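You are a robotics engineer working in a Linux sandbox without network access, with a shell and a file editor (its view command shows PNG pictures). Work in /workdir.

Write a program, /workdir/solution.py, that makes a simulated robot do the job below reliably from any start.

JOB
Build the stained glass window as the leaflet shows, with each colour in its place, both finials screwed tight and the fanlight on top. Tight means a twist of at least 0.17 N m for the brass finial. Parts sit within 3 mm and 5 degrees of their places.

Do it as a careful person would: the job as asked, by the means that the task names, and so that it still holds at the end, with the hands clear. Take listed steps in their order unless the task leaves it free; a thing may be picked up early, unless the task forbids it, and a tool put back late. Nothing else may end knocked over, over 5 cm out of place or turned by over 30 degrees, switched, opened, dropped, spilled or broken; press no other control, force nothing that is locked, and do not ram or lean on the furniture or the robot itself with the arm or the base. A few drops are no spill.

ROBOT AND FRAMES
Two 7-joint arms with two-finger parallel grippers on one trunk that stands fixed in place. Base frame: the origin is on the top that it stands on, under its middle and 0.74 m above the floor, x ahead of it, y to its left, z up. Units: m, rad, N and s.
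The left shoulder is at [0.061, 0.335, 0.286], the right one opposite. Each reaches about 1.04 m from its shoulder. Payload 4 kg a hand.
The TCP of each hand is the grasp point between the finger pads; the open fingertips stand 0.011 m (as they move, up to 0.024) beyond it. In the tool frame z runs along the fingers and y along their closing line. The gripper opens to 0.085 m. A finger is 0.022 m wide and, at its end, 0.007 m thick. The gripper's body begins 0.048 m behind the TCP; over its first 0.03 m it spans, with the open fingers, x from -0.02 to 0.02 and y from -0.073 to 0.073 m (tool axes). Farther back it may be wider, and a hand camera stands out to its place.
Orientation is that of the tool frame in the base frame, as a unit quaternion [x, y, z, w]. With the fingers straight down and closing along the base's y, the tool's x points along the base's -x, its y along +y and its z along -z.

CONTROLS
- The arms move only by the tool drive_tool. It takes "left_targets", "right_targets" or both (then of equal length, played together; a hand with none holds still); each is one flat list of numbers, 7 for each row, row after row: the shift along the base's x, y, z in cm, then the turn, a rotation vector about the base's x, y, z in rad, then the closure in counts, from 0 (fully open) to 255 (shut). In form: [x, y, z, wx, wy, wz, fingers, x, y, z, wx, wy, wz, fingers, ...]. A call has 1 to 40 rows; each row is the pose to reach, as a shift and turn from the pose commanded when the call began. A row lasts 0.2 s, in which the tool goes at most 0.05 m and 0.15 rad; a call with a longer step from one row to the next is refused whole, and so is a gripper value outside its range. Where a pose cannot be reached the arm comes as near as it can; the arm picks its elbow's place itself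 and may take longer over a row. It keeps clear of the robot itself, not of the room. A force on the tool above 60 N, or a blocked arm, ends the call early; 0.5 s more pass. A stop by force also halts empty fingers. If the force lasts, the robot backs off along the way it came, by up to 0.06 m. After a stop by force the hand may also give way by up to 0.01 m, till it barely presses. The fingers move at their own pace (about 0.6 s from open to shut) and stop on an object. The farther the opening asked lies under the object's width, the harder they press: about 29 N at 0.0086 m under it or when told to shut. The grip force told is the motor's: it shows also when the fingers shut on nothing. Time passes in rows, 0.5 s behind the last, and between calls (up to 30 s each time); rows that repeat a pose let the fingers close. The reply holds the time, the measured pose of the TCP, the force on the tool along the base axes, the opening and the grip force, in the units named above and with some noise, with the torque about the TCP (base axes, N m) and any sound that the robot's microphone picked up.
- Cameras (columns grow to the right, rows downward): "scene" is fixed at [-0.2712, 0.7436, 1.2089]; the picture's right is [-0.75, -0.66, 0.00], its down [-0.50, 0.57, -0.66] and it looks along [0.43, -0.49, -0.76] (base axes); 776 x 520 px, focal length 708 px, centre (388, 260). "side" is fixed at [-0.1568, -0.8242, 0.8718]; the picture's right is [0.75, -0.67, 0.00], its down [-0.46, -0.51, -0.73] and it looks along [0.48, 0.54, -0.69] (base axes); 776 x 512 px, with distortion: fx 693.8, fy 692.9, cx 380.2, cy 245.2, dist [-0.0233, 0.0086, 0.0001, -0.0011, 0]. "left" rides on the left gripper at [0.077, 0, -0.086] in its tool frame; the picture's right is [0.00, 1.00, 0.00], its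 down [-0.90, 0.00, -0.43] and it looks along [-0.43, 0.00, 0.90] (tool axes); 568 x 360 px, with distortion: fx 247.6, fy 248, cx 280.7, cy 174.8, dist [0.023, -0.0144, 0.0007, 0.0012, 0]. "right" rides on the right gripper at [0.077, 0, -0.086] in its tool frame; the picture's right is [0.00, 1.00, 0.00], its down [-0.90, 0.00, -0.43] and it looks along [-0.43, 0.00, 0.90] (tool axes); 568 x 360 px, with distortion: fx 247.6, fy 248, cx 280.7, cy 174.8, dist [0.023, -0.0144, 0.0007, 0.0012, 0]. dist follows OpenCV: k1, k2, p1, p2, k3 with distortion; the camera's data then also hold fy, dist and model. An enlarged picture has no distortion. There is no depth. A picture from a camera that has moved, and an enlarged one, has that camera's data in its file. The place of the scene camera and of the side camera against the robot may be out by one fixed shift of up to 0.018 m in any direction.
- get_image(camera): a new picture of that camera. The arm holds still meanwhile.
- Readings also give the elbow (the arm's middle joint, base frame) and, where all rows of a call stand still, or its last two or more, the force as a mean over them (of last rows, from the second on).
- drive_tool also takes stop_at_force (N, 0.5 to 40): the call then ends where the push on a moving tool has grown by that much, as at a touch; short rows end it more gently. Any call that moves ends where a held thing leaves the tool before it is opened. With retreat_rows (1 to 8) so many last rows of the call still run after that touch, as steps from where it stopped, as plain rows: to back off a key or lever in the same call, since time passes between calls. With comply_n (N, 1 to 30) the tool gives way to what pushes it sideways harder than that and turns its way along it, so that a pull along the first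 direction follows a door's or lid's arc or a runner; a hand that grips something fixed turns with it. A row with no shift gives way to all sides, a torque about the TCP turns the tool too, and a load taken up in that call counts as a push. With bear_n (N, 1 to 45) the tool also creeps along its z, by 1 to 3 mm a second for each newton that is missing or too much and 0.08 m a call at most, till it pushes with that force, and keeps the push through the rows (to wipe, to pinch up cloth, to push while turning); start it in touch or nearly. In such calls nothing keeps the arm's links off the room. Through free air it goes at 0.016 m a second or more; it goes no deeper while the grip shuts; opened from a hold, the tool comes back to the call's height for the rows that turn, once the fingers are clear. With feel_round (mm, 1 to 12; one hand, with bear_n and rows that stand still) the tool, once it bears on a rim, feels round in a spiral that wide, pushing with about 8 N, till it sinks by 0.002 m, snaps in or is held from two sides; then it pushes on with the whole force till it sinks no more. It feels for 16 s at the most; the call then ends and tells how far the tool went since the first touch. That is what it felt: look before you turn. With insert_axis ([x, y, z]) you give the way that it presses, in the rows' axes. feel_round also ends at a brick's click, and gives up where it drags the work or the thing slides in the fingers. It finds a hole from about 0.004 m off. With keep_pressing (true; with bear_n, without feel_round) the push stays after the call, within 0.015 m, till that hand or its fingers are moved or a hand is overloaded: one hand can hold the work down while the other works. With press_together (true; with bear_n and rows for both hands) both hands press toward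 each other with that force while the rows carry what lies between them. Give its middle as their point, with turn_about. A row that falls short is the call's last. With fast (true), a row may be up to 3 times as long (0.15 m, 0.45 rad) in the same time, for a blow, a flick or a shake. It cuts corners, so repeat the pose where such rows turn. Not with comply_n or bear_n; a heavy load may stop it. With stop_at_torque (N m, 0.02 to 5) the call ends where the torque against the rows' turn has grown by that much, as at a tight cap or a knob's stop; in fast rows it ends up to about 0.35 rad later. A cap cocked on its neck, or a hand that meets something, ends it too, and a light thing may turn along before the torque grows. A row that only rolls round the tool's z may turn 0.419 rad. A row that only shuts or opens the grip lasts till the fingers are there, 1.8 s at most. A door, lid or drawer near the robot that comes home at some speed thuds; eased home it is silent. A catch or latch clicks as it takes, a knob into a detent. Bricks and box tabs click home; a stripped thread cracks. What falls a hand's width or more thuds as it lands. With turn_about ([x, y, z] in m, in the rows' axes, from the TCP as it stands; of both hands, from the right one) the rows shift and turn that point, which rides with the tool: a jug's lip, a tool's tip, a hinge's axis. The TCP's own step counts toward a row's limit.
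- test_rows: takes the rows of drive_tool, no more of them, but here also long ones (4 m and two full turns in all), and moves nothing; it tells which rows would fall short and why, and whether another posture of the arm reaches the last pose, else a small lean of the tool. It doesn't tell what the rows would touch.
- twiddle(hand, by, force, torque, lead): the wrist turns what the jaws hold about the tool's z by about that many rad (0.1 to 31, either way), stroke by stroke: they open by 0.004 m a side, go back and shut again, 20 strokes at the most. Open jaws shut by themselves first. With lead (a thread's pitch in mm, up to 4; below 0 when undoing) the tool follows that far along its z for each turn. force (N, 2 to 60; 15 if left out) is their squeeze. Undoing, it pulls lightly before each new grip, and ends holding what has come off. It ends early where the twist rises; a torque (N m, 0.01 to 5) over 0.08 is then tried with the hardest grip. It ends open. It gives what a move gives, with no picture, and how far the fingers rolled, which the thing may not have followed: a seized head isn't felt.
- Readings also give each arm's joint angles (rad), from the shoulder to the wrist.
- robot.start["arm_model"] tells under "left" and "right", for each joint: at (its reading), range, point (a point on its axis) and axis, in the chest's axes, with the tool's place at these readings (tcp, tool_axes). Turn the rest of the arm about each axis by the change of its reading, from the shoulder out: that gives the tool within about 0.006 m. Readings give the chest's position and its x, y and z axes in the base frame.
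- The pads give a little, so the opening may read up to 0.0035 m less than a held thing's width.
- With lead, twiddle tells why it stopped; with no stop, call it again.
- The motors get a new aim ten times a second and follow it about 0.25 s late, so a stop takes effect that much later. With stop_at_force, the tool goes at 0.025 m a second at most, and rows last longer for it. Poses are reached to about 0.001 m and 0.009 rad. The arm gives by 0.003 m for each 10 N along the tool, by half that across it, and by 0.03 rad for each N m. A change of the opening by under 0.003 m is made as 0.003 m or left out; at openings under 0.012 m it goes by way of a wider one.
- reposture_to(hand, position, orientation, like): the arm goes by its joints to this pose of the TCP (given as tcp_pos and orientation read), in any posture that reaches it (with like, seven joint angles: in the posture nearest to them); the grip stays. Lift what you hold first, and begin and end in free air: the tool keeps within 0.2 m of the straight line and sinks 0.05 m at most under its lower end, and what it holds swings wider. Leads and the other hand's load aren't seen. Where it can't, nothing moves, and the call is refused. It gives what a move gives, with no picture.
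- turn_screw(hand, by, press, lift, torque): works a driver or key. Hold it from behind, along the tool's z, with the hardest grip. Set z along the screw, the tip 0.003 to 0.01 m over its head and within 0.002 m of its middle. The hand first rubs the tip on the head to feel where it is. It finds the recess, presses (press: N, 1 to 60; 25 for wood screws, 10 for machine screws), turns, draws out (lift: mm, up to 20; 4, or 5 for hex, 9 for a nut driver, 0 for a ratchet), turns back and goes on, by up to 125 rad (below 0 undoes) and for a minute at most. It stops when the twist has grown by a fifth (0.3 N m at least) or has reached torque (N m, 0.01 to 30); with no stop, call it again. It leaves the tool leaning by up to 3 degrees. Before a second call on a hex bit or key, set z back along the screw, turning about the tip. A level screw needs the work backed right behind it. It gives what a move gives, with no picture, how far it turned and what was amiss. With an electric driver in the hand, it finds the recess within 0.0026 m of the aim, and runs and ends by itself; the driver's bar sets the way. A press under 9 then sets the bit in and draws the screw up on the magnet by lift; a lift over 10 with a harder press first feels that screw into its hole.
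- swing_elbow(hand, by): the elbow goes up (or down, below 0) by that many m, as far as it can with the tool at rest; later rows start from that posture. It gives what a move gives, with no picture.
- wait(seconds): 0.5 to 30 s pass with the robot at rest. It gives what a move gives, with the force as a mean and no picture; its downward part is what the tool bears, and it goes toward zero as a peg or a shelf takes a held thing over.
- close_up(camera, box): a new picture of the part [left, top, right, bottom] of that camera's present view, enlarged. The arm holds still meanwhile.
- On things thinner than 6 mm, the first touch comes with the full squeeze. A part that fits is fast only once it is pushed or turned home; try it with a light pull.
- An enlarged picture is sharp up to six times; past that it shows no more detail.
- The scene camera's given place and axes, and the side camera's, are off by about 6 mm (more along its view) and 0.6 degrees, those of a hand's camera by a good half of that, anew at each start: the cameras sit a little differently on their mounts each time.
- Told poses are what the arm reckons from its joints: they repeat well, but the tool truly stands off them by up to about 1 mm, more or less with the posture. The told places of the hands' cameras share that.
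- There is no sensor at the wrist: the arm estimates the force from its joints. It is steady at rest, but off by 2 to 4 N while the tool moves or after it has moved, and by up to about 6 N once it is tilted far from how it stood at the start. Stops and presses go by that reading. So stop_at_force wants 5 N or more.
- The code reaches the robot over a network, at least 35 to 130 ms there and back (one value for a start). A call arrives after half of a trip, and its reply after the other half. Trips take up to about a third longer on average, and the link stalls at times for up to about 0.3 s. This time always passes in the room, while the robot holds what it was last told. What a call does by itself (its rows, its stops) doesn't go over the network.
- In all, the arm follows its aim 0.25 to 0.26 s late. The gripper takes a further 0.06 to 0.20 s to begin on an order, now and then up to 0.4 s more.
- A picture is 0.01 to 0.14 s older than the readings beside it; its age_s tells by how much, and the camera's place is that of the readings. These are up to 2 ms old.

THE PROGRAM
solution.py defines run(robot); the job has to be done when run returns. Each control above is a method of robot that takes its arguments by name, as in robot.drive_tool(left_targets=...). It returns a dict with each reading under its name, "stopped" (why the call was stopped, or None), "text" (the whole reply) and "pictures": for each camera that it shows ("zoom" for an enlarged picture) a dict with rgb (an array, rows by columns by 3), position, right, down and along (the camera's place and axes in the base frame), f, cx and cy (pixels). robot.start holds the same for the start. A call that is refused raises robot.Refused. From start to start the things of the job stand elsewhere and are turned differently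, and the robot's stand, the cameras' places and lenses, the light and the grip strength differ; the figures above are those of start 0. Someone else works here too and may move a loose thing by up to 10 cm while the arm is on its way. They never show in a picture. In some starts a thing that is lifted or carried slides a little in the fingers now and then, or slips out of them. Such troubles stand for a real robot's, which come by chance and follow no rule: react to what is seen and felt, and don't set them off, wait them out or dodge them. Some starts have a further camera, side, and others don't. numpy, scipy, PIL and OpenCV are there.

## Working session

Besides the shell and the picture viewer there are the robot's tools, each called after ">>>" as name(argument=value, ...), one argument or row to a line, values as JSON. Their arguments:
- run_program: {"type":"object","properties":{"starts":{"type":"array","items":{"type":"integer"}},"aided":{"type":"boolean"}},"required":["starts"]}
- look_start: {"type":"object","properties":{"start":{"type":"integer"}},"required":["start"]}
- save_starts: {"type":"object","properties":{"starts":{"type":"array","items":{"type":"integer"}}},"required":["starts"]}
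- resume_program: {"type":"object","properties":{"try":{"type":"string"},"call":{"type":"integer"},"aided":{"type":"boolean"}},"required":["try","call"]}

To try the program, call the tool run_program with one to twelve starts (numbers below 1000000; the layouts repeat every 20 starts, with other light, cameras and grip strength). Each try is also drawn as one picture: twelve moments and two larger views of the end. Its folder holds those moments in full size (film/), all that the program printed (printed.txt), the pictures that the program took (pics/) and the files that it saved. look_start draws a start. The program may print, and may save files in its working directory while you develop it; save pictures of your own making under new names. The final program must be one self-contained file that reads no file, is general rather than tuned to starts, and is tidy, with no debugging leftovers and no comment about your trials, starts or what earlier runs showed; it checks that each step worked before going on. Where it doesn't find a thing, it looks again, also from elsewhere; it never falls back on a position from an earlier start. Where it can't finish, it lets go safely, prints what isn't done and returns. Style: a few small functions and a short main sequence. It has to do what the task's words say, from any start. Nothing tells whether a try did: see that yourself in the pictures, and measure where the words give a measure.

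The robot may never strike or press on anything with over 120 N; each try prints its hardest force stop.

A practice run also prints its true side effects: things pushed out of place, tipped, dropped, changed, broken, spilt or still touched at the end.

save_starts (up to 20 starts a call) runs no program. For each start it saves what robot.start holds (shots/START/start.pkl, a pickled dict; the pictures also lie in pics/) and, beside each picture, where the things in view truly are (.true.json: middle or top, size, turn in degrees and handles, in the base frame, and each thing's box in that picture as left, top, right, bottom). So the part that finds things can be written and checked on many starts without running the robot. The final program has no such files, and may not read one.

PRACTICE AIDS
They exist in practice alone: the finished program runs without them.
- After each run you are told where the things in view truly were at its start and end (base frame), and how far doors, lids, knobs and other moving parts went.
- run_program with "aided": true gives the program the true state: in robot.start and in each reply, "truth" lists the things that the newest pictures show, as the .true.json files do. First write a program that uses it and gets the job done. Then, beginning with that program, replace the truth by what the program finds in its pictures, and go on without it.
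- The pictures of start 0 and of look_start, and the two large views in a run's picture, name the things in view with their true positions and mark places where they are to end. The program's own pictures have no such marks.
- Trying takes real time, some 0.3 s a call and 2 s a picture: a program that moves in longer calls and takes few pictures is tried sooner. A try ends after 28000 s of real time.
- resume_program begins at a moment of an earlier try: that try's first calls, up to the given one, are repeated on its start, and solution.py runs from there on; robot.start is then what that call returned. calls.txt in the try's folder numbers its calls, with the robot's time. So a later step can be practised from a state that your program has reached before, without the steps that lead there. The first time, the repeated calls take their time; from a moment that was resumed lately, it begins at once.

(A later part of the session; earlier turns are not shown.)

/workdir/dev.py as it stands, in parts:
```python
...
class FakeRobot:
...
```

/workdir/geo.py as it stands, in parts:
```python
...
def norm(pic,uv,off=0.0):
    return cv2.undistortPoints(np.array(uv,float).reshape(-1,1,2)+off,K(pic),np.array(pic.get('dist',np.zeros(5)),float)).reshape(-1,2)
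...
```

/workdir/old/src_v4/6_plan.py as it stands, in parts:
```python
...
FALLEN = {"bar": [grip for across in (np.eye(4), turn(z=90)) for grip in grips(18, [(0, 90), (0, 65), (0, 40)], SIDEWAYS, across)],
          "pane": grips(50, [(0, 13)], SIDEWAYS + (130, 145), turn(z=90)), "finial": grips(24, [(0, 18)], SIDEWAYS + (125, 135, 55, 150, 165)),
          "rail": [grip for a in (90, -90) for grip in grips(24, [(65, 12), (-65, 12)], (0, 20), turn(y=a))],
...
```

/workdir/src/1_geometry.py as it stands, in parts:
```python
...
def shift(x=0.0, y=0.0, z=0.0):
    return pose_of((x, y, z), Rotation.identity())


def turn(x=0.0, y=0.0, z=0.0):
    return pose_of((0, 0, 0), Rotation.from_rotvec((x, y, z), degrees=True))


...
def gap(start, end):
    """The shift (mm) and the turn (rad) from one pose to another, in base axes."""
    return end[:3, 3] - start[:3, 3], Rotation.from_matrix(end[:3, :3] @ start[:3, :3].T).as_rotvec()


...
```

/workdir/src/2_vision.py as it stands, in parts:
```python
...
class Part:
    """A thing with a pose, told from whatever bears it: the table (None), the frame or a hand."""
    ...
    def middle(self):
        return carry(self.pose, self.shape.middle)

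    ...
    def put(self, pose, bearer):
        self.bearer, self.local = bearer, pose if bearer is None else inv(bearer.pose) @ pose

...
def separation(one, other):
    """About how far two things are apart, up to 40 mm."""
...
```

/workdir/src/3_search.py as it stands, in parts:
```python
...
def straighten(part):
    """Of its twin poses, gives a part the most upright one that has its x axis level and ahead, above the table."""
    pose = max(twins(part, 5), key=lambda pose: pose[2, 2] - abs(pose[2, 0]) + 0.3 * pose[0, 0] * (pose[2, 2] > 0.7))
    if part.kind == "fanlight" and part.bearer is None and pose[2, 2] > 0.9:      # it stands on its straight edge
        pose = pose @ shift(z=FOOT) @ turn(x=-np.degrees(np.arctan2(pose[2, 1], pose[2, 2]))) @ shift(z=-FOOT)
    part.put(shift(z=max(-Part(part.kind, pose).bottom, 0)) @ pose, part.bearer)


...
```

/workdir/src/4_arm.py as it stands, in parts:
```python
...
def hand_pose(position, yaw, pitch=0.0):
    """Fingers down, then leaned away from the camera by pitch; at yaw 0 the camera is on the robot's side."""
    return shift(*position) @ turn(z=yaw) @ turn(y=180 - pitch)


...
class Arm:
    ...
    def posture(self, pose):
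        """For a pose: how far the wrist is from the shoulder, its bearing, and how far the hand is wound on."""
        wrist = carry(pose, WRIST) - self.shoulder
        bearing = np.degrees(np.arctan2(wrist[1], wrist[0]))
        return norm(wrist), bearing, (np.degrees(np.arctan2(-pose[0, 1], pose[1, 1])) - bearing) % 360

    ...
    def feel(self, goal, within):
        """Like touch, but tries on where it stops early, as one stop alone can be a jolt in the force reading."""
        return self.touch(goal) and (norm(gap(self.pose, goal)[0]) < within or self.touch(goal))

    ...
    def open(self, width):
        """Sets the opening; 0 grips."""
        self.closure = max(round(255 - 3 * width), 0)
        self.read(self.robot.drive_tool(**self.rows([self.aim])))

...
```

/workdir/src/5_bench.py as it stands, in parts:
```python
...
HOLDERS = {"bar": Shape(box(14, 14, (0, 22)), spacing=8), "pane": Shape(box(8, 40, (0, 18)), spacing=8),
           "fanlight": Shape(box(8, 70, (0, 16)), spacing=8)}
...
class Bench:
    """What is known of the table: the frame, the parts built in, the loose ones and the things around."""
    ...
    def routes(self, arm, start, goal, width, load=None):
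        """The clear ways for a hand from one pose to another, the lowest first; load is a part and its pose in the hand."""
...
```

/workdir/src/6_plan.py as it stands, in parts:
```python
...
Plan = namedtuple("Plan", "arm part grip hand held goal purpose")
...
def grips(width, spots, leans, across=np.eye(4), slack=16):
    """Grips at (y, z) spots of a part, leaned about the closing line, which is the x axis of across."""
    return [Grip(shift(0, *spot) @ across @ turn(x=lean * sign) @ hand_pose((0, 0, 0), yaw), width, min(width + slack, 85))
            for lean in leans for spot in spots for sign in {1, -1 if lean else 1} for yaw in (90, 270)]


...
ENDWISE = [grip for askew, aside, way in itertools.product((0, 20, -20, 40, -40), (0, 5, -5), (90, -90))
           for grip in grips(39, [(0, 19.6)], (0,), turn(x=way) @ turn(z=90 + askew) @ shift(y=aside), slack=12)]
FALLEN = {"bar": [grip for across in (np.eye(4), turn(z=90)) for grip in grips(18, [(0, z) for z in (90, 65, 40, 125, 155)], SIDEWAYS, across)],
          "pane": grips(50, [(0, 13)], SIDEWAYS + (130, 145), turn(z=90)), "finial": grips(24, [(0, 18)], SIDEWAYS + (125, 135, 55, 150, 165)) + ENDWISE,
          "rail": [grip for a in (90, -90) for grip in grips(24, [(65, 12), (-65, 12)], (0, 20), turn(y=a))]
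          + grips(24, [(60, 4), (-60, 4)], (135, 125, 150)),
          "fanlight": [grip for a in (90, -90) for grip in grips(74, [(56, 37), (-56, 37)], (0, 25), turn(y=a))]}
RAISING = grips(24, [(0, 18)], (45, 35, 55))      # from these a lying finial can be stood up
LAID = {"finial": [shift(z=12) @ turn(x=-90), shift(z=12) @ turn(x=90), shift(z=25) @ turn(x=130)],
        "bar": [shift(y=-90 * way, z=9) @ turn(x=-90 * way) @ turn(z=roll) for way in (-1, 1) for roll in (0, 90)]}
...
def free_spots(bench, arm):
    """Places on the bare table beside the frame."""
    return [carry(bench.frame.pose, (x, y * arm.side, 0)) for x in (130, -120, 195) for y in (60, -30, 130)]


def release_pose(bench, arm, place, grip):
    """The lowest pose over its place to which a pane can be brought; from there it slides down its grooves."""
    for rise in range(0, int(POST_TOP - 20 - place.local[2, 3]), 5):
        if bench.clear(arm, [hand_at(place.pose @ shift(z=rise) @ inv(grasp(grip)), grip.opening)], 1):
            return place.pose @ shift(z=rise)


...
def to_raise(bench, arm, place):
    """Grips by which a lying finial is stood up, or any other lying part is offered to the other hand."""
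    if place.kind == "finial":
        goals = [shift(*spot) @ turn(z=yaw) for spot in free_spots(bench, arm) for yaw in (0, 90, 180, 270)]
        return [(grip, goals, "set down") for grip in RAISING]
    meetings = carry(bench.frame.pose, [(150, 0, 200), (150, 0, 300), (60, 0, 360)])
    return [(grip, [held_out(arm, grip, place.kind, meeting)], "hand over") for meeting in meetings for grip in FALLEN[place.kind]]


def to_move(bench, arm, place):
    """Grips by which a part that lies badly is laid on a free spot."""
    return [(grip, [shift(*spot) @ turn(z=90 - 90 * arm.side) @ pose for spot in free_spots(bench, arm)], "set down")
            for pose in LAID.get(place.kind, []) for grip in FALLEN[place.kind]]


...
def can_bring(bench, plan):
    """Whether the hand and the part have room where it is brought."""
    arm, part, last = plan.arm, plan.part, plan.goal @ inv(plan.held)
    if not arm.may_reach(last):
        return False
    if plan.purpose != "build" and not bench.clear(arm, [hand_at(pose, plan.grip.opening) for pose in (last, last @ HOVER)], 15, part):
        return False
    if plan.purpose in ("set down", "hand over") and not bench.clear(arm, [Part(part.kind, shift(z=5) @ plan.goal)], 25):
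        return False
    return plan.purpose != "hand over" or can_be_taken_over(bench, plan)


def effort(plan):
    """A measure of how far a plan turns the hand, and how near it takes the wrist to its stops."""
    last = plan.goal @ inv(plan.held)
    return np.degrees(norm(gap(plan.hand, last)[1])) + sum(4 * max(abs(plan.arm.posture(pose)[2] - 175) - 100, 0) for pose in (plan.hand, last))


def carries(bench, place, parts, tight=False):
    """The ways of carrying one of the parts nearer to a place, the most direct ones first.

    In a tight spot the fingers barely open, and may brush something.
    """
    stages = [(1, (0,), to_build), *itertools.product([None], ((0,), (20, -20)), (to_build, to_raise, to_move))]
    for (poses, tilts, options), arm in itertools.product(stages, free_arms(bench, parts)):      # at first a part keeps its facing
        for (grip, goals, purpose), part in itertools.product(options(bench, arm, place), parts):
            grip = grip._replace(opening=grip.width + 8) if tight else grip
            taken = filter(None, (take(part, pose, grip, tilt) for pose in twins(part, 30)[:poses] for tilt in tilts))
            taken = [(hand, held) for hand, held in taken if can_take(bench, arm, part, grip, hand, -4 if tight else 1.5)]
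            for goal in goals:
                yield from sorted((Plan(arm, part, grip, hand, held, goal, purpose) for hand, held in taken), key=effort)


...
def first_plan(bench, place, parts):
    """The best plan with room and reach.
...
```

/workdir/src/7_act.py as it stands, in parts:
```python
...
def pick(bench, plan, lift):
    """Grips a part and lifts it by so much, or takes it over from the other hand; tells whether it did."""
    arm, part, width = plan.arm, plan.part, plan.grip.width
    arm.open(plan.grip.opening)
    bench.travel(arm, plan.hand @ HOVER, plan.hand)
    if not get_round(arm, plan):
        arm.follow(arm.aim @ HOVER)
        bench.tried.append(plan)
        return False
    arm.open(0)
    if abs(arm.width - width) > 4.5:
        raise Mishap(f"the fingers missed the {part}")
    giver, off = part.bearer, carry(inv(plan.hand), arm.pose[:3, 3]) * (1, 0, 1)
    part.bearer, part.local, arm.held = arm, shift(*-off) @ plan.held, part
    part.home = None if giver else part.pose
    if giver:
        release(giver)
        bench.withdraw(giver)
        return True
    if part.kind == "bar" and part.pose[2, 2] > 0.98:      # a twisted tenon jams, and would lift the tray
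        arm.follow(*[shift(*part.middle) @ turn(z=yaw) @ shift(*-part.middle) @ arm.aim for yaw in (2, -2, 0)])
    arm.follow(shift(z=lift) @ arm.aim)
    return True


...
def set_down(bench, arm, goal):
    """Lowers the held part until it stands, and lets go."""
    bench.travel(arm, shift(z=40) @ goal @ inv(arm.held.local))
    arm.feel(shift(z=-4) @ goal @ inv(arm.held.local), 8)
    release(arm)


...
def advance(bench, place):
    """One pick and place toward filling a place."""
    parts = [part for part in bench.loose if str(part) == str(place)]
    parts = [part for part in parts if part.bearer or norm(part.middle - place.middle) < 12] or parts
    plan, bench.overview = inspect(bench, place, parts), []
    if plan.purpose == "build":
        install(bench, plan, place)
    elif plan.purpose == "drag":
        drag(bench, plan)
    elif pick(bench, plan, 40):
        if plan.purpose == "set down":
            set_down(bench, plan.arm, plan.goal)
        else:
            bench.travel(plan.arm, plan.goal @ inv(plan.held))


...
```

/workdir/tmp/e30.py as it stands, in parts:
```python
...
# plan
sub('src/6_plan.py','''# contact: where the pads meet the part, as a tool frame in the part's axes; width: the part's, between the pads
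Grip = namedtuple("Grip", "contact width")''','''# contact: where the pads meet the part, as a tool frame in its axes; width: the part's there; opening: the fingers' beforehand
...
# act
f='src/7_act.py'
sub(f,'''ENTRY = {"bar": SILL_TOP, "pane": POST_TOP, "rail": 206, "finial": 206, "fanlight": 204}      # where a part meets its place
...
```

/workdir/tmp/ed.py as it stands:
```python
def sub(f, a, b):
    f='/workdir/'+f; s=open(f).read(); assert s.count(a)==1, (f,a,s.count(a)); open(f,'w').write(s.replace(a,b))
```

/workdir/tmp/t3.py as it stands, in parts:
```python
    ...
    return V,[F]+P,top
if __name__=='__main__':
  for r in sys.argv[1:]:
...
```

```bash
cd /workdir && W=150 ./pl 038_start91 520 1800 | grep -v 'fanlight \[\|====\|heard\|set down finial' | head -90; echo ....; W=150 ./pl 038_start92 1440 1650 | grep -v 'fanlight \[\|===='; grep -h -A3 'pick .* fanlight.*hand over' runs/0[12]*/printed.txt runs/03[0-4]*/printed.txt | grep -v 'force on\|posture\|swing' | cut -c1-150 | head -20
```

```text
#525 t=738 inspected rail q 0.9 moved [-0. -0.4 -1.9] turned 2 2 up [ 0.01 -0.69 0.72] pics 101 103 3
#526 t=738 pick right rail [538. 21. 194.] build approach [-0.01 0.69 -0.72] cam [ 0.94 -0.25 -0.25] goal [387. 19. 180.]
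#536 t=754 picked w=24.5 off plan [-0. -0.95 -0.84]
#542 t=761 held q 0.73 moved [-0.25 -0.21 -0.1 0. -0. -0.01] 
#545 t=766 sounded [-0. -0. 1.13]
#556 t=780 in [-1.38 -0.39 0.41]
#562 t=784 filled q 0.94 
#578 t=808 inspected finial q 1.04 moved [-0.3 -0.1 -0.1] turned 2 2 up [-0.44 -0.9 -0.06] pics 106 108 3
#579 t=808 pick left finial [199. 86. 13.] set down approach [ 0.03 0.06 -1. ] cam [0.47 0.88 0.07] goal [517. 80. 12.]
#587 t=819 picked w=24.8 off plan [0. 1.28 0.36]
#615 t=850 inspected finial q 0.96 moved [ 1.7 1. -0.6] turned 1 0 up [-0.01 1. -0.01] pics 109 111 3
#616 t=850 pick left finial [519. 101. 12.] set down approach [ 0.02 -0.72 -0.7 ] cam [ 0.01 -0.7 0.72] goal [518. -10. 0.]
#624 t=860 picked w=23.9 off plan [0. 1.33 0.1 ]
#626 t=862 DROPPING finial from [518. 65. 51.]
DROPPED the finial on purpose
#693 t=937 survey: frame [387.02 19.4 0.63] leaflet [ 528.42 -403.36 0.66] 15 loose of 3 pic 129
#693 t=937 finial [201. 343. 13.] up [-0.96 0.14 -0.24] 0.72 
#693 t=937 finial [491. 70. 12.] up [-0.78 0.19 -0.6 ] 0.95 
#707 t=978 inspected finial q 0.99 moved [-1.2 -0.1 -0.2] turned 1 1 up [-0.79 0.18 -0.59] pics 130 132 3
#708 t=978 pick left finial [490. 70. 12.] set down approach [-0.12 -0.52 -0.84] cam [ 0.19 0.82 -0.54] goal [517. -9. 12.]
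the fingers missed the finial
#779 t=1058 survey: frame [387.2 19.27 0.55] leaflet [ 528.42 -403.36 0.66] 15 loose of 3 pic 150
#779 t=1058 finial [201. 342. 13.] up [-0.97 0.12 -0.21] 0.71 
#779 t=1058 finial [471. 36. 12.] up [-0.51 0.86 -0.01] 0.75 
#840 t=1109 inspected finial q 0.69 moved [-2.8 0.7 -0.1] turned 8 172 up [-0.99 -0.02 -0.16] pics 151 153 3
#841 t=1109 pick left finial [199. 343. 13.] set down approach [-0.41 0.03 -0.91] cam [ 0.91 -0.07 -0.41] goal [517. 81. 12.]
#849 t=1119 picked w=25.7 off plan [-0. 1.05 0.59]
#877 t=1152 inspected finial q 1.04 moved [ 4.4 -6.7 -1.3] turned 170 171 up [ 0.16 -0.99 -0.06] pics 154 156 3
#934 t=1178 inspected finial q 0.99 moved [ 0.1 -0. -0.1] turned 2 0 up [ 0.16 -0.99 -0.03] pics 154 158 5
#951 t=1192 inspected finial q 1.0 moved [ 0.1 0. -0.1] turned 1 0 up [ 0.16 -0.99 -0.01] pics 154 160 7
#961 t=1192 pick left finial [521. 94. 12.] set down approach [-0.11 0.71 -0.7 ] cam [-0.11 0.69 0.71] goal [582. 81. 0.]
#969 t=1204 picked w=24.8 off plan [ 0. 1.58 -0.11]
#988 t=1222 inspected finial q 1.07 moved [0.1 0. 1.4] turned 2 178 up [-0.02 -0.01 1. ] pics 161 163 3
#1002 t=1235 inspected finial q 1.04 moved [-0.2 -0.2 -0. ] turned 1 0 up [-0.02 0.01 1. ] pics 161 166 6
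#1003 t=1235 pick left finial [581. 80. 20.] build approach [ 0. -0.01 -1. ] cam [ 0. -1. 0.01] goal [ 388. -106. 194.]
#1009 t=1243 picked w=24.8 off plan [0. 0.28 0.11]
#1012 t=1246 DROPPING finial from [304. -88. 254.]
the finial slipped out of the fingers
#1021 t=1256 drive_tool ['left hand out of reach, approached as far as the arm can: row 4 (row 4: joint 6 at its end (1 is at the shoulder); short by 
#1081 t=1318 survey: frame [387.09 19.22 0.58] leaflet [ 528.42 -403.36 0.66] 15 loose of 3 pic 184
#1081 t=1318 finial [470. 34. 13.] up [-0.61 0.77 0.15] 0.7 
#1081 t=1318 finial [307. -40. 12.] up [ 0.01 0.83 -0.56] 0.81 
#1096 t=1349 inspected finial q 0.83 moved [ 0.1 1.8 -0.7] turned 13 175 up [-0.54 0.84 -0.06] pics 185 187 3
#1112 t=1373 inspected finial q 0.86 moved [-0.9 0.3 -0. ] turned 0 180 up [-0.55 0.83 -0.06] pics 185 190 6
#1123 t=1381 inspected finial q 0.86 moved [-0.2 0.1 0. ] turned 0 0 up [-0.55 0.84 -0.06] pics 185 193 9
#1124 t=1381 pick left finial [469. 36. 13.] set down approach [-0.14 0.24 -0.96] cam [ 0.5 -0.82 -0.28] goal [516. 81. 12.]
#1132 t=1392 picked w=24.8 off plan [-0. 1.27 0.31]
#1133 t=1392 DROPPING finial from [488. 62. 53.]
DROPPED the finial on purpose
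#1140 t=1402 drive_tool ['left hand out of reach, approached as far as the arm can: row 8 (row 8: joint 6 at its end (1 is at the shoulder); short by 
#1200 t=1467 survey: frame [387.05 18.93 0.55] leaflet [ 528.42 -403.36 0.66] 15 loose of 3 pic 211
#1200 t=1467 finial [307. -40. 14.] up [ 0.03 0.75 -0.66] 0.79 
#1200 t=1467 finial [502. 72. 12.] up [-0.42 0.91 0.02] 0.75 
#1216 t=1503 inspected finial q 0.96 moved [-0.8 1.9 1.2] turned 3 2 up [-0.42 0.91 0.06] pics 212 214 3
#1217 t=1503 pick left finial [501. 74. 14.] set down approach [ 0.2 -0.47 -0.86] cam [-0.33 0.79 -0.51] goal [517. -10. 0.]
#1225 t=1514 picked w=24.5 off plan [0. 0.28 0.54]
#1255 t=1563 inspected finial q 1.03 moved [ 0.2 -0.1 -1.5] turned 1 180 up [ 0. -0. 1.] pics 215 217 3
#1257 t=1563 pick right finial [519. -10. 20.] build approach [ 0. 0. -1.] cam [0. 1. 0.] goal [ 388. -106. 194.]
#1263 t=1572 picked w=23.9 off plan [-0. -0.2 -0.3]
#1268 t=1576 held q 0.1 moved [-0.05 -0.89 -3.28 -2.11 -0.01 0. ] 
#1271 t=1581 sounded [-0. 0. -0.15]
#1273 t=1584 in [0.08 0.3 5.3 ]
#1277 t=1771 screwed True
#1283 t=1776 filled q 0.8 
#1334 t=1831 inspected finial q 1.02 moved [ 1. 0.9 -1.3] turned 7 178 up [ 0.02 0.82 -0.57] pics 220 221 2
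#1353 t=1858 inspected finial q 1.04 moved [-0.2 -0.8 -0. ] turned 1 0 up [ 0.03 0.82 -0.58] pics 220 224 5
#1354 t=1858 pick right finial [308. -40. 12.] set down approach [-0.01 0. -1. ] cam [-1. 0.03 0.01] goal [518. -40. 12.]
the fingers missed the finial
#1425 t=1935 survey: frame [387.04 19.2 0.57] leaflet [ 528.42 -403.36 0.66] 14 loose of 2 pic 242
#1425 t=1935 finial [307. -40. 20.] up [ 0.07 0.15 -0.99] 0.8 
#1433 t=1965 inspected finial q 0.15 moved [0. 0. 0.] turned 0 0 up [ 0.07 0.15 -0.99] pics 243 243 1
#1433 t=1965 inspected finial q 0.81 moved [-0.2 -0.2 0.2] turned 10 85 up [ 0.04 -0.03 -1. ] pics 243 242 19
#1457 t=2029 inspected finial q 0.87 moved [ 0.5 -0.5 -0. ] turned 3 85 up [ 0. 0.01 -1. ] pics 243 246 4
#1474 t=2070 inspected finial q 0.94 moved [0.2 0.1 0. ] turned 0 10 up [ 0. 0.01 -1. ] pics 243 249 7
#1484 t=2087 pick left finial [307. -40. 20.] set down approach [ 0.18 -0.55 -0.82] cam [ 0.27 0.83 -0.49] goal [516. 80. 25.]
#1495 t=2120 picked w=26.0 off plan [ 0. -0.52 0.39]
#1504 t=2136 drive_tool ['left hand out of reach, approached as far as the arm can: row 5 (row 5: joint 6, 7 at its end (1 is at the shoulder); short 
#1505 t=2136 drive_tool ['left hand out of reach, approached as far as the arm can: row 1 (row 1: joint 6, 7 at its end (1 is at the shoulder); short 
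the left arm was held up on its way
#1508 t=2139 drive_tool ['left hand out of reach, approached as far as the arm can: row 2 (row 2: joint 6, 7 at its end (1 is at the shoulder); short 
#1510 t=2140 drive_tool ['left hand out of reach, approached as far as the arm can: row 2 (row 2: joint 6, 7 at its end (1 is at the shoulder); short 
#1512 t=2141 drive_tool ['left hand out of reach, approached as far as the arm can: row 1 (row 1: joint 6, 7 at its end (1 is at the shoulder); short 
#1589 t=2236 survey: frame [387.16 19.2 0.59] leaflet [ 528.42 -403.36 0.66] 14 loose of 2 pic 267
#1589 t=2236 finial [289. -25. 13.] up [ 0.82 -0.54 -0.2 ] 0.74 
#1602 t=2269 inspected finial q 1.02 moved [ 0.1 1. -0.3] turned 8 1 up [ 0.84 -0.54 -0.06] pics 268 270 3
#1603 t=2269 pick right finial [289. -24. 12.] set down approach [-0.05 0.04 -1. ] cam [-0.82 0.56 0.07] goal [518. -39. 12.]
#1611 t=2280 picked w=24.5 off plan [-0. 1.61 -0.69]
#1634 t=2304 inspected finial q 0.95 moved [ 1.8 -1.1 0.1] turned 5 0 up [-0.01 -1. 0.1 ] pics 271 273 3
#1638 t=2304 pick right finial [518. -60. 13.] set down approach [-0.03 0.62 -0.78] cam [-0.04 0.78 0.62] goal [268. -42. 0.]
#1646 t=2316 picked w=24.5 off plan [ 0. 1.19 -0.05]
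....
#1447 t=2033 inspected finial q 0.74 moved [ 0.4 2.2 -0.9] turned 1 179 up [0.01 0. 1. ] pics 268 270 3
#1449 t=2033 pick right finial [512. -7. 20.] build approach [-0. -0. -1.] cam [ 0. 1. -0.] goal [380. 146. 194.]
the fingers missed the finial
#1518 t=2118 survey: frame [380.51 20.51 -0.06] leaflet [ 528.34 -405.45 0.61] 14 loose of 2 pic 288
#1518 t=2118 finial [462. -75. 21.] up [-0.1 0.04 0.99] 0.86 
#1532 t=2160 inspected finial q 0.94 moved [-0.9 0.2 -0.5] turned 5 15 up [-0.04 -0.02 1. ] pics 289 291 3
#1545 t=2170 inspected finial q 0.93 moved [ 0.3 -0. -0. ] turned 1 5 up [-0.04 -0. 1. ] pics 289 294 6
#1546 t=2170 pick right finial [461. -74. 20.] build approach [ 0.02 -0.01 -1. ] cam [ 0.87 -0.5 0.03] goal [380. 145. 194.]
#1552 t=2180 drive_tool stopped in row 2 (right hand): the held thing left the tool; the comma []
the finial slipped out of the fingers
#1616 t=2251 survey: frame [380.46 20.34 -0.01] leaflet [ 528.34 -405.45 0.61] 14 loose of 2 pic 312
#1616 t=2251 finial [514. -55. 12.] up [ 0.35 -0.73 -0.59] 0.9 
#1629 t=2282 inspected finial q 0.99 moved [-0.8 -0.6 0.8] turned 3 2 up [ 0.36 -0.7 -0.62] pics 313 315 3
#1630 t=2282 pick right finial [514. -56. 13.] set down approach [-0.09 0.66 -0.74] cam [-0.1 0.74 0.67] goal [510. 50. 13.]
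#1638 t=2292 picked w=26.3 off plan [-0. 1.2 -0.08]
#1638 t=2292 set down finial [ 510.46 50.32 12.63 -0. -127.28 127.28]
#1645 t=2302 drive_tool ['right hand out of reach, approached as far as the arm can: row 9 (row 9: joint 6 at its end (1 is at the shoulder); short by
#1304 t=1638 pick left fanlight [244.  36.   3.] hand over approach [-0. -0. -1.] cam [-0.05 -1.    0.  ] goal [542.  70. 153.]
#1312 t=1650 picked w=70.9 off plan [-1.43  0.04  0.  ]
#1316 t=1658 ==== place fanlight [  0. 194.]
--
#1412 t=1786 pick left fanlight [245.  34.   3.] hand over approach [ 0. -0. -1.] cam [ 0. -1.  0.] goal [543.  70. 153.]
#1420 t=1799 picked w=70.9 off plan [-1.14  0.13  0.  ]
#1424 t=1806 ==== place fanlight [  0. 194.]
```

View /workdir/runs/038_start94/film.png

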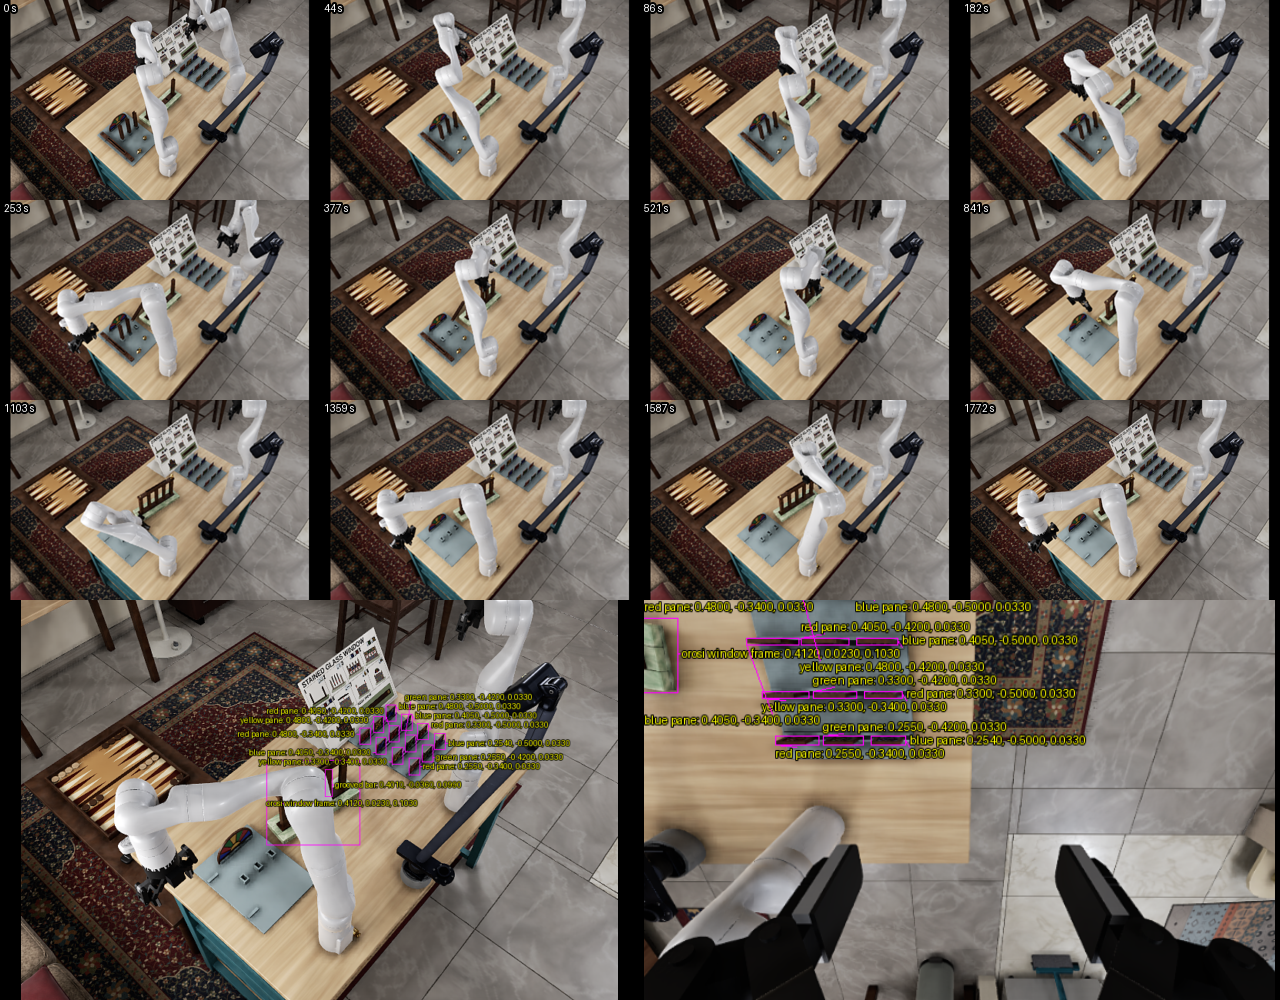

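```bash
cd /workdir && grep -v '^$' runs/038_start94/printed.txt | awk '{ if (substr($1,1,1)=="#") c=substr($1,2)+0; if (c>=679 && c<=722) print }' | sed 's/  */ /g' | cut -c1-220; sed -n '700,722p' runs/038_start94/calls.txt | tr '\n' ';'; echo; echo ....; W=160 ./pl 038_start92 240 1000 | grep -v 'fanlight \[\|====\|heard\|finial \[\|rail \[\|survey: '
```

```text
#690 t=1071 inspected finial q 0.47 moved [ 2.3 1.4 -0. ] turned 11 11 up [-0.93 -0.29 -0.24] pics 131 136 6
#690 t=1071 inspected finial q 0.48 moved [4.3 1.4 0.2] turned 164 11 up [0.94 0.31 0.13] pics 131 130 24
#691 t=1071 unreachable: left hand would fall short: row 20, 21, 22, 23 (row 20: joint 6, 7 at its end (1 is at the shoulder); short by
#692 t=1071 unreachable: left hand would fall short: row 20, 21, 22, 23, 24, 25, 26, 27, 28, 29, 30, 31, 32 (row 20: joint 6, 7 at its 
#693 t=1071 unreachable: left hand would fall short: row 19, 20, 21 (row 19: joint 6, 7 at its end (1 is at the shoulder); short by 0.0
#694 t=1071 unreachable: left hand would fall short: row 20, 21, 22, 23, 24, 25, 26 (row 20: joint 6, 7 at its end (1 is at the shoulde
#705 t=1086 inspected finial q 0.5 moved [-0.5 3.2 -0.2] turned 167 177 up [-0.93 -0.36 0.09] pics 131 139 9
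#705 t=1086 inspected finial q 0.5 moved [-1. 4.6 -0.6] turned 165 168 up [-0.86 -0.51 0.03] pics 131 130 27
#706 t=1086 pick left finial [362. 203. 12.] set down approach [ 0.11 -0.47 -0.88] cam [-0.2 0.85 -0.48] goal [510. 81. 12.]
#711 t=1103 drive_tool stopped in row 1 (left hand): the force on the tool changed by as much []
the fingers missed the finial
700 1081.1 s test_rows;701 1083.4 s drive_tool;702 1083.5 s get_image;703 1083.6 s test_rows;704 1085.6 s drive_tool;705 1085.7 s get_image;706 1097.0 s test_rows;707 1097.8 s drive_tool;708 1097.9 s test_rows;709 1098.9 s drive_tool;710 1101.9 s drive_tool;711 1103.2 s drive_tool;712 1104.0 s drive_tool;713 1105.0 s drive_tool;714 1106.7 s drive_tool;715 1110.3 s drive_tool;716 1119.0 s reposture_to;717 1120.4 s drive_tool;718 1121.2 s drive_tool;719 1121.9 s drive_tool;720 1122.0 s test_rows;721 1124.6 s drive_tool;722 1124.7 s get_image;
....
#240 t=354 pick left bar [390. 370. 103.] build approach [-0. 0.01 -1. ] cam [ 0. -1. -0.01] goal [381. 20. 6.]
#249 t=364 picked w=17.9 off plan [-0. -0.74 0.21]
#253 t=368 held q 0.9 moved [ 0.48 0.4 -17.19 0.06 -0.08 -0.03] 
#253 t=368 DROPPING bar from [314. 14. 141.]
DROPPED the bar on purpose
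#320 t=443 sits in survey bar False 0.1
#320 t=443 bar [ 260. -178. 9.] up [ 0.01 -1. -0. ] 0.84 
#320 t=443 bar [416. 1. 35.] up [ 0.98 -0.11 -0.18] 0.83 
#340 t=502 inspected bar q 0.74 moved [1. 0.7 0.8] turned 0 177 up [ 0.01 -1. 0. ] pics 76 78 3
#340 t=502 squared by -0.0
#357 t=520 inspected bar q 0.72 moved [ 0. -1.5 -0.3] turned 1 180 up [ 0.01 -1. -0.01] pics 76 81 6
#357 t=520 squared by -0.0
#359 t=520 pick right bar [ 261. -179. 10.] hand over approach [-0. 0.01 -1. ] cam [ 0.01 -1. -0.01] goal [530. -87. 93.]
#367 t=532 picked w=17.9 off plan [-0. 0.09 -0.18]
#388 t=558 inspected bar q 0.78 moved [-0.1 -1.5 -3.6] turned 0 1 up [0. 0.7 0.71] pics 82 84 3
#389 t=558 pick left bar [531. -23. 155.] build approach [-0. -0.7 -0.71] cam [ 0.01 -0.71 0.7 ] goal [381. 20. 6.]
#399 t=573 picked w=17.9 off plan [0. 0.15 0.56]
#405 t=579 held q 0.81 moved [-0.04 0.03 3.38 -0.02 0.02 -0.04] 
#409 t=585 sounded [ -0.02 0.03 -17.77]
#411 t=588 in [-0.01 -0.13 2.99]
#417 t=593 NOT FILLED q 0.04 
the bar does not sit in its place
#481 t=659 sits in survey bar False 0.09
#481 t=659 bar [414. 1. 39.] up [ 0.99 -0.11 -0. ] 0.87 
#494 t=695 inspected bar q 0.93 moved [-0.9 0.5 0.8] turned 1 2 up [0.01 0.1 0.99] pics 105 107 3
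#494 t=695 squared by -0.0
#495 t=695 pick left bar [381. 30. 118.] build approach [ 0. -0.1 -0.99] cam [ 0.01 -0.99 0.1 ] goal [381. 20. 6.]
#504 t=705 picked w=17.9 off plan [ 0. 0.17 -0.36]
#507 t=706 held q 0.83 moved [-0.73 0.39 -9.07 0.06 0.16 -0.03] 
#511 t=712 sounded [ 0.01 0. -10.15]
#513 t=716 in [ 0.21 0.19 -0.81]
#519 t=720 NOT FILLED q 0.06 
the bar does not sit in its place
#583 t=786 sits in survey bar False 0.14
#583 t=786 bar [415. 1. 38.] up [ 1. -0.09 -0.01] 0.84 
#596 t=819 inspected bar q 0.94 moved [ 0.2 -0. 1.1] turned 0 1 up [0.01 0.1 1. ] pics 128 130 3
#596 t=819 squared by 0.0
#597 t=819 pick left bar [381. 30. 118.] build approach [-0. -0.1 -1. ] cam [-0.01 -1. 0.1 ] goal [381. 20. 6.]
#606 t=829 picked w=17.9 off plan [-0. -0.42 -0.51]
#607 t=829 DROPPING bar from [300. 20. 154.]
the bar slipped out of the fingers
#676 t=899 sits in survey bar False 0.06
#676 t=899 bar [424. 5. 34.] up [ 0.98 -0.01 -0.19] 0.88 
#676 t=899 bar [248. 117. 10.] up [-0.32 0.95 0.01] 0.89 
#691 t=944 inspected bar q 0.87 moved [ 0.4 -0.2 -0.4] turned 1 1 up [-0.33 0.94 0. ] pics 149 151 3
#691 t=944 squared by 0.0
#692 t=944 pick left bar [248. 117. 10.] hand over approach [-0. 0. -1.] cam [ 0.33 -0.94 -0. ] goal [530. 128. 93.]
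#700 t=954 picked w=17.9 off plan [-0.62 0. 0.29]
#720 t=977 inspected bar q 0.77 moved [ 0.1 -1.7 0.4] turned 1 179 up [-0.01 -0.71 0.7 ] pics 152 154 3
#721 t=977 pick right bar [531. 59. 160.] build approach [ 0.01 0.71 -0.7 ] cam [ 1. -0.01 0. ] goal [381. 20. 7.]
#731 t=998 picked w=17.9 off plan [-0. -0.23 0.14]
#733 t=1001 DROPPING bar from [280. 21. 154.]
the bar slipped out of the fingers
#802 t=1080 sits in survey bar False 0.08
#802 t=1080 bar [424. 4. 33.] up [ 0.98 -0.01 -0.18] 0.9 
#802 t=1080 bar [276. -76. 10.] up [-0.09 -1. -0.01] 0.84 
#816 t=1122 inspected bar q 0.86 moved [ 0.7 -1.5 -0. ] turned 0 175 up [-0.09 -1. -0. ] pics 173 175 3
#816 t=1122 squared by 0.0
#817 t=1122 pick right bar [276. -77. 10.] hand over approach [ 0. 0. -1.] cam [0.09 1. 0. ] goal [530. -87. 93.]
#825 t=1131 picked w=17.9 off plan [0. 0.95 0.27]
#845 t=1154 inspected bar q 0.78 moved [ 0.5 -0.2 -1.7] turned 0 2 up [-0. 0.7 0.71] pics 176 178 3
#846 t=1154 pick left bar [530. -21. 158.] build approach [ 0. -0.7 -0.71] cam [-0.03 -0.71 0.7 ] goal [380. 20. 6.]
#856 t=1175 picked w=18.5 off plan [0. 0.88 0.38]
#859 t=1178 DROPPING bar from [332. 9. 305.]
the bar slipped out of the fingers
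#928 t=1252 sits in survey bar False 0.05
#928 t=1252 bar [425. -19. 33.] up [ 0.96 -0.2 -0.18] 0.94 
#928 t=1252 bar [232. 101. 9.] up [ 0.25 0.97 -0. ] 0.91 
#943 t=1292 inspected bar q 0.71 moved [-0.2 -0.2 1.3] turned 0 178 up [0.25 0.97 0.01] pics 197 199 3
#943 t=1292 squared by -0.0
#958 t=1306 inspected bar q 0.74 moved [ 0.6 0.6 -0.1] turned 1 1 up [ 0.26 0.97 -0.01] pics 197 202 6
#958 t=1306 squared by -0.0
#960 t=1306 pick left bar [232. 101. 10.] hand over approach [-0. -0.01 -1. ] cam [ 0.26 0.97 -0.01] goal [530. 128. 93.]
#968 t=1317 drive_tool stopped in row 1 (left hand): the held thing left the tool; the comman []
the bar slipped out of the fingers
```

```bash
cd /workdir && python3 - <<'E'
from PIL import Image
im=Image.open('runs/038_start94/film.png'); print(im.size)
W,H=im.size; w=W//4; h=200
out=Image.new('RGB',(4*400,420))
for k,(c,r) in enumerate([(1,0),(3,1),(0,2),(2,2)]):
    out.paste(im.crop((c*w+95,r*h+55,c*w+195,r*h+160)).resize((400,420),Image.BICUBIC),(400*k,0))
out.save('tmp/a.png')
E
```

```text
(1280, 1000)
```

View /workdir/tmp/a.png

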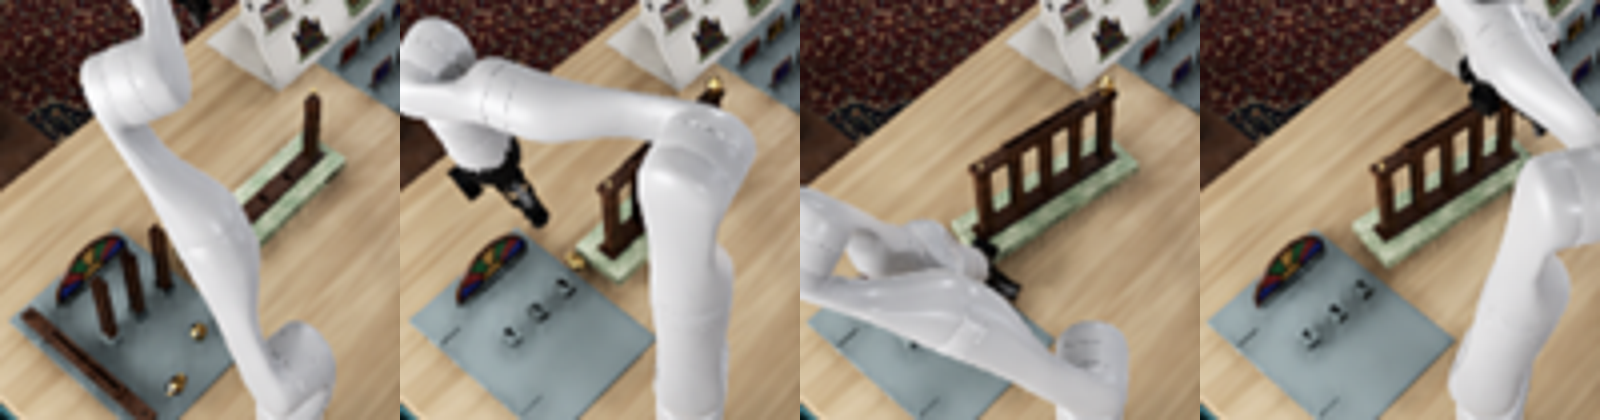

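```bash
cd /workdir && cat > tmp/e3.py <<'E'
from ed import sub
f='src/6_plan.py'
sub(f,'''SIDEWAYS + (125, 135, 55, 150, 165)) + ENDWISE,''','''SIDEWAYS + (125, 135, 55, 150, 165)),''')
sub(f,'''          "fanlight": [grip for a in (90, -90) for grip in grips(74, [(56, 37), (-56, 37)], (0, 25), turn(y=a))]}''',
'''          "fanlight": [grip for y, width in ((49, 79), (56, 74)) for a in (90, -90)
                       for grip in grips(width, [(y, width / 2), (-y, width / 2)], (0, 25), turn(y=a))]}''')
sub(f,'''LAID = {"finial": [shift(z=12) @ turn(x=-90), shift(z=12) @ turn(x=90), shift(z=25) @ turn(x=130)],''',
'''LAID = {"finial": [shift(z=12.5) @ turn(x=tip) @ shift(z=-19) for tip in (-90, 90, 130)],''')
sub(f,'''def release_pose(''','''def resting_spots(bench, arm, part):
    """Where a part may be set down, but not for the third time: on a free spot, or a finial right where it lies."""
    spots = free_spots(bench, arm) + [np.array([*part.middle[:2], max(part.bottom, 0)])] * (part.kind == "finial")
    return [spot for spot in spots if sum(norm(plan.goal[:3, 3] - spot) < 40 for plan in bench.tried) < 2]


def release_pose(''')
sub(f,'''        goals = [shift(*spot) @ turn(z=yaw) for spot in free_spots(bench, arm) for yaw in (0, 90, 180, 270)]
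        return [(grip, goals, "set down") for grip in RAISING]
''','''        return [(grip, [turn(z=yaw) for yaw in range(0, 360, 45)], "set down") for grip in RAISING]
''')
sub(f,'''    """Grips by which a part that lies badly is laid on a free spot."""
    return [(grip, [shift(*spot) @ turn(z=90 - 90 * arm.side) @ pose for spot in free_spots(bench, arm)], "set down")
            for pose in LAID.get(place.kind, []) for grip in FALLEN[place.kind]]
''','''    """Grips by which a part that lies badly is laid down anew."""
    return [(grip, [turn(z=90 - 90 * arm.side) @ pose], "set down")
            for choice in (FALLEN[place.kind], ENDWISE * (place.kind == "finial")) for pose in LAID.get(place.kind, []) for grip in choice]
''')
sub(f,'''[Part(part.kind, shift(z=5) @ plan.goal)], 25):''','''[Part(part.kind, shift(z=5) @ plan.goal)], 25, part):''')
sub(f,'''    """A measure of how far a plan turns the hand, and how near it takes the wrist to its stops."""
    last = plan.goal @ inv(plan.held)
    return np.degrees(norm(gap(plan.hand, last)[1])) + sum(4 * max(abs(plan.arm.posture(pose)[2] - 175) - 100, 0) for pose in (plan.hand, last))
''','''    """A measure of how far a plan moves and turns the hand, and how near it takes the wrist to its stops."""
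    last = plan.goal @ inv(plan.held)
    way, spin = gap(plan.hand, last)
    return norm(way) + np.degrees(norm(spin)) + sum(4 * max(abs(plan.arm.posture(pose)[2] - 175) - 100, 0) for pose in (plan.hand, last))
''')
sub(f,'''            for goal in goals:
                yield from sorted((Plan(arm, part, grip, hand, held, goal, purpose) for hand, held in taken), key=effort)
''','''            if taken and purpose == "set down":
                goals = [shift(*spot) @ goal for spot in resting_spots(bench, arm, part) for goal in goals]
            yield from sorted((Plan(arm, part, grip, hand, held, goal, purpose) for goal in goals for hand, held in taken), key=effort)
''')
f='src/7_act.py'
sub(f,'''    if abs(arm.width - width) > 4.5:''','''    if abs(arm.width - width) > max(4.5, width / 7):''')
sub(f,'''    arm.feel(shift(z=-4) @ goal @ inv(arm.held.local), 8)''','''    arm.feel(shift(z=-7) @ goal @ inv(arm.held.local), 12)''')
sub(f,'''    parts = [part for part in parts if part.bearer or norm(part.middle - place.middle) < 12] or parts
''','''    parts = [part for part in parts if part.bearer] or \\
            [part for part in parts if min(separation(part, place), separation(part, bench.frame)) < 5] or parts      # those in the way first
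''')
E
PYTHONPATH=tmp python3 tmp/e3.py; cat > tmp/t82.py <<'E'
from dev import *
import time
def mk(fx=380,fy=20,n=16):
    b=Bench(FakeRobot()); b.frame.local=shift(fx,fy,0); b.leaflet=Part('leaflet',shift(528,-403,0))
    for _ in range(n): b.built.append(b.open_places.pop(0))
    b.loose=[Part('fanlight',shift(495,310,8))]
    b.fixtures+=[Part('holder',shift(390,y,0),shape=HOLDERS['bar']) for y in (250,310,370)]+[Part('holder',shift(495,310,0),shape=HOLDERS['fanlight'])]
    for a in b.arms: a.rest=hand_pose((300,620*a.side,430),180); a.pose=a.aim=a.rest; a.park=lambda:True
    return b
def fin(x,y,z,yaw,tip=90): return Part('finial',shift(x,y,z)@turn(z=yaw)@turn(x=tip)@shift(z=-19.6))
if __name__=='__main__':
  for x,y,z,tip in [(250,364,20,90),(325,222,20,90),(286,36,12,90),(209,-18,12,90),(490,70,12,126),(308,-40,12,126),(442,0,12,90)]:
    for yaw in (0,60,90,180,250):
        b=mk(); p=fin(x,y,z,yaw,tip); b.loose.append(p); out=[]; t=time.time()
        try:
            for _ in range(5):
                pl=first_plan(b,b.open_places[0],[p]); b.tried.append(pl)
                if pl.purpose=='build': break
                last=pl.goal@inv(pl.held)
                going=next(b.routes(pl.arm,shift(z=40)@pl.hand,shift(z=40)@last,pl.grip.width,(p,pl.held)),[last])
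                out.append('%s%d d%.0f up%.1f h%.0f'%(pl.arm.name[0],pl.grip.width,norm(Part('finial',pl.goal).middle-p.middle),pl.goal[2,2],max(q[2,3] for q in going)))
                p.put(pl.goal,None); straighten(p)
        except Mishap as e: out.append(str(e))
        print((x,y,tip,yaw),' | '.join(out),'%.0fs'%(time.time()-t))
E
./py tmp/t82.py
```

```text
(250, 364, 90, 0) l24 d7 up1.0 h78 | l24 d0 up1.0 h73 | l24 d214 up1.0 h73 1s
(250, 364, 90, 60) l24 d7 up1.0 h78 | l24 d0 up1.0 h73 | l24 d214 up1.0 h73 1s
(250, 364, 90, 90) l24 d7 up1.0 h75 | l24 d0 up1.0 h73 | l24 d214 up1.0 h73 1s
(250, 364, 90, 180) l24 d7 up1.0 h78 | l24 d0 up1.0 h73 | l24 d214 up1.0 h73 1s
(250, 364, 90, 250) l24 d214 up0.0 h194 | l24 d0 up0.0 h64 | l24 d70 up0.0 h64 | l24 d0 up0.0 h64 | l24 d90 up0.0 h64 1s
(325, 222, 90, 0) l24 d97 up0.0 h162 | l24 d0 up0.0 h64 | l24 d70 up0.0 h64 | l24 d0 up0.0 h64 | l24 d90 up0.0 h64 2s
(325, 222, 90, 60) l39 d198 up0.0 h310 | l24 d0 up0.0 h64 | l24 d65 up0.0 h64 | l24 d7 up1.0 h71 3s
(325, 222, 90, 90) l24 d97 up0.0 h72 | l24 d0 up0.0 h64 | l24 d70 up0.0 h64 | l24 d0 up0.0 h64 | l24 d90 up0.0 h64 2s
(325, 222, 90, 180) l24 d97 up1.0 h163 1s
(325, 222, 90, 250) l24 d97 up0.0 h162 | l24 d0 up0.0 h64 | l24 d70 up0.0 h64 | l24 d0 up0.0 h64 | l24 d90 up0.0 h64 2s
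(286, 36, 90, 0) l24 d52 up1.0 h191 2s
(286, 36, 90, 60) l24 d52 up0.0 h64 | l24 d0 up0.0 h64 | l24 d70 up0.0 h64 | l24 d0 up0.0 h64 | l24 d160 up0.0 h64 2s
(286, 36, 90, 90) l24 d52 up0.0 h64 | l24 d0 up0.0 h64 | l24 d70 up0.0 h64 | l24 d0 up0.0 h64 | l24 d160 up0.0 h64 2s
(286, 36, 90, 180) l24 d52 up1.0 h68 1s
(286, 36, 90, 250) l24 d52 up0.0 h154 | l24 d0 up0.0 h64 | l24 d70 up0.0 h64 | l24 d0 up0.0 h64 | l24 d160 up0.0 h64 3s
(209, -18, 90, 0) r24 d1 up0.0 h64 | r24 d1 up0.0 h64 | r24 d55 up0.0 h67 | r24 d0 up0.0 h64 | r24 d70 up0.0 h64 2s
(209, -18, 90, 60) r24 d1 up0.0 h64 | r24 d1 up0.0 h64 | r24 d55 up0.0 h67 | r24 d0 up0.0 h64 | r24 d70 up0.0 h64 1s
(209, -18, 90, 90) r24 d1 up0.0 h64 | r24 d1 up0.0 h64 | r24 d55 up0.0 h67 | r24 d0 up0.0 h64 | r24 d70 up0.0 h64 2s
(209, -18, 90, 180) r24 d1 up0.0 h64 | r24 d1 up0.0 h64 | r24 d55 up0.0 h67 | r24 d0 up0.0 h64 | r24 d70 up0.0 h64 2s
(209, -18, 90, 250) r24 d1 up0.0 h64 | r24 d1 up0.0 h64 | r24 d55 up0.0 h67 | r24 d0 up0.0 h64 | r24 d70 up0.0 h64 2s
(490, 70, 126, 0) l24 d1 up0.0 h98 | l24 d7 up1.0 h71 1s
(490, 70, 126, 60) l24 d1 up0.0 h68 | l24 d7 up1.0 h71 1s
(490, 70, 126, 90) l24 d1 up0.0 h69 | l24 d7 up1.0 h71 1s
(490, 70, 126, 180) l24 d1 up0.0 h68 | l24 d7 up1.0 h71 1s
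(490, 70, 126, 250) l24 d1 up-0.6 h65 | l24 d1 up0.0 h157 | l24 d83 up1.0 h71 5s
(308, -40, 126, 0) r39 d48 up0.0 h63 | r24 d0 up0.0 h64 | r24 d70 up0.0 h64 | r24 d0 up0.0 h64 | r24 d160 up0.0 h64 3s
(308, -40, 126, 60) r24 d48 up-0.6 h155 | r24 d1 up0.0 h186 | r24 d70 up0.0 h64 | r24 d0 up0.0 h64 | r24 d160 up0.0 h64 3s
(308, -40, 126, 90) r24 d48 up-0.6 h154 | r24 d1 up0.0 h186 | r24 d70 up0.0 h64 | r24 d0 up0.0 h64 | r24 d160 up0.0 h64 3s
(308, -40, 126, 180) r39 d202 up0.0 h243 | r24 d7 up1.0 h71 2s
(308, -40, 126, 250) r24 d48 up0.0 h156 | r24 d0 up0.0 h64 | r24 d70 up0.0 h64 | r24 d0 up0.0 h64 | r24 d160 up0.0 h64 2s
(442, 0, 90, 0) r39 d189 up0.0 h250 | l24 d257 up1.0 h278 3s
(442, 0, 90, 60) r39 d79 up0.0 h72 | r24 d7 up1.0 h71 19s
(442, 0, 90, 90) r24 d85 up1.0 h68 10s
(442, 0, 90, 180) l39 d69 up0.0 h62 | r24 d7 up1.0 h68 2s
(442, 0, 90, 250) no finial is found within reach 20s
```

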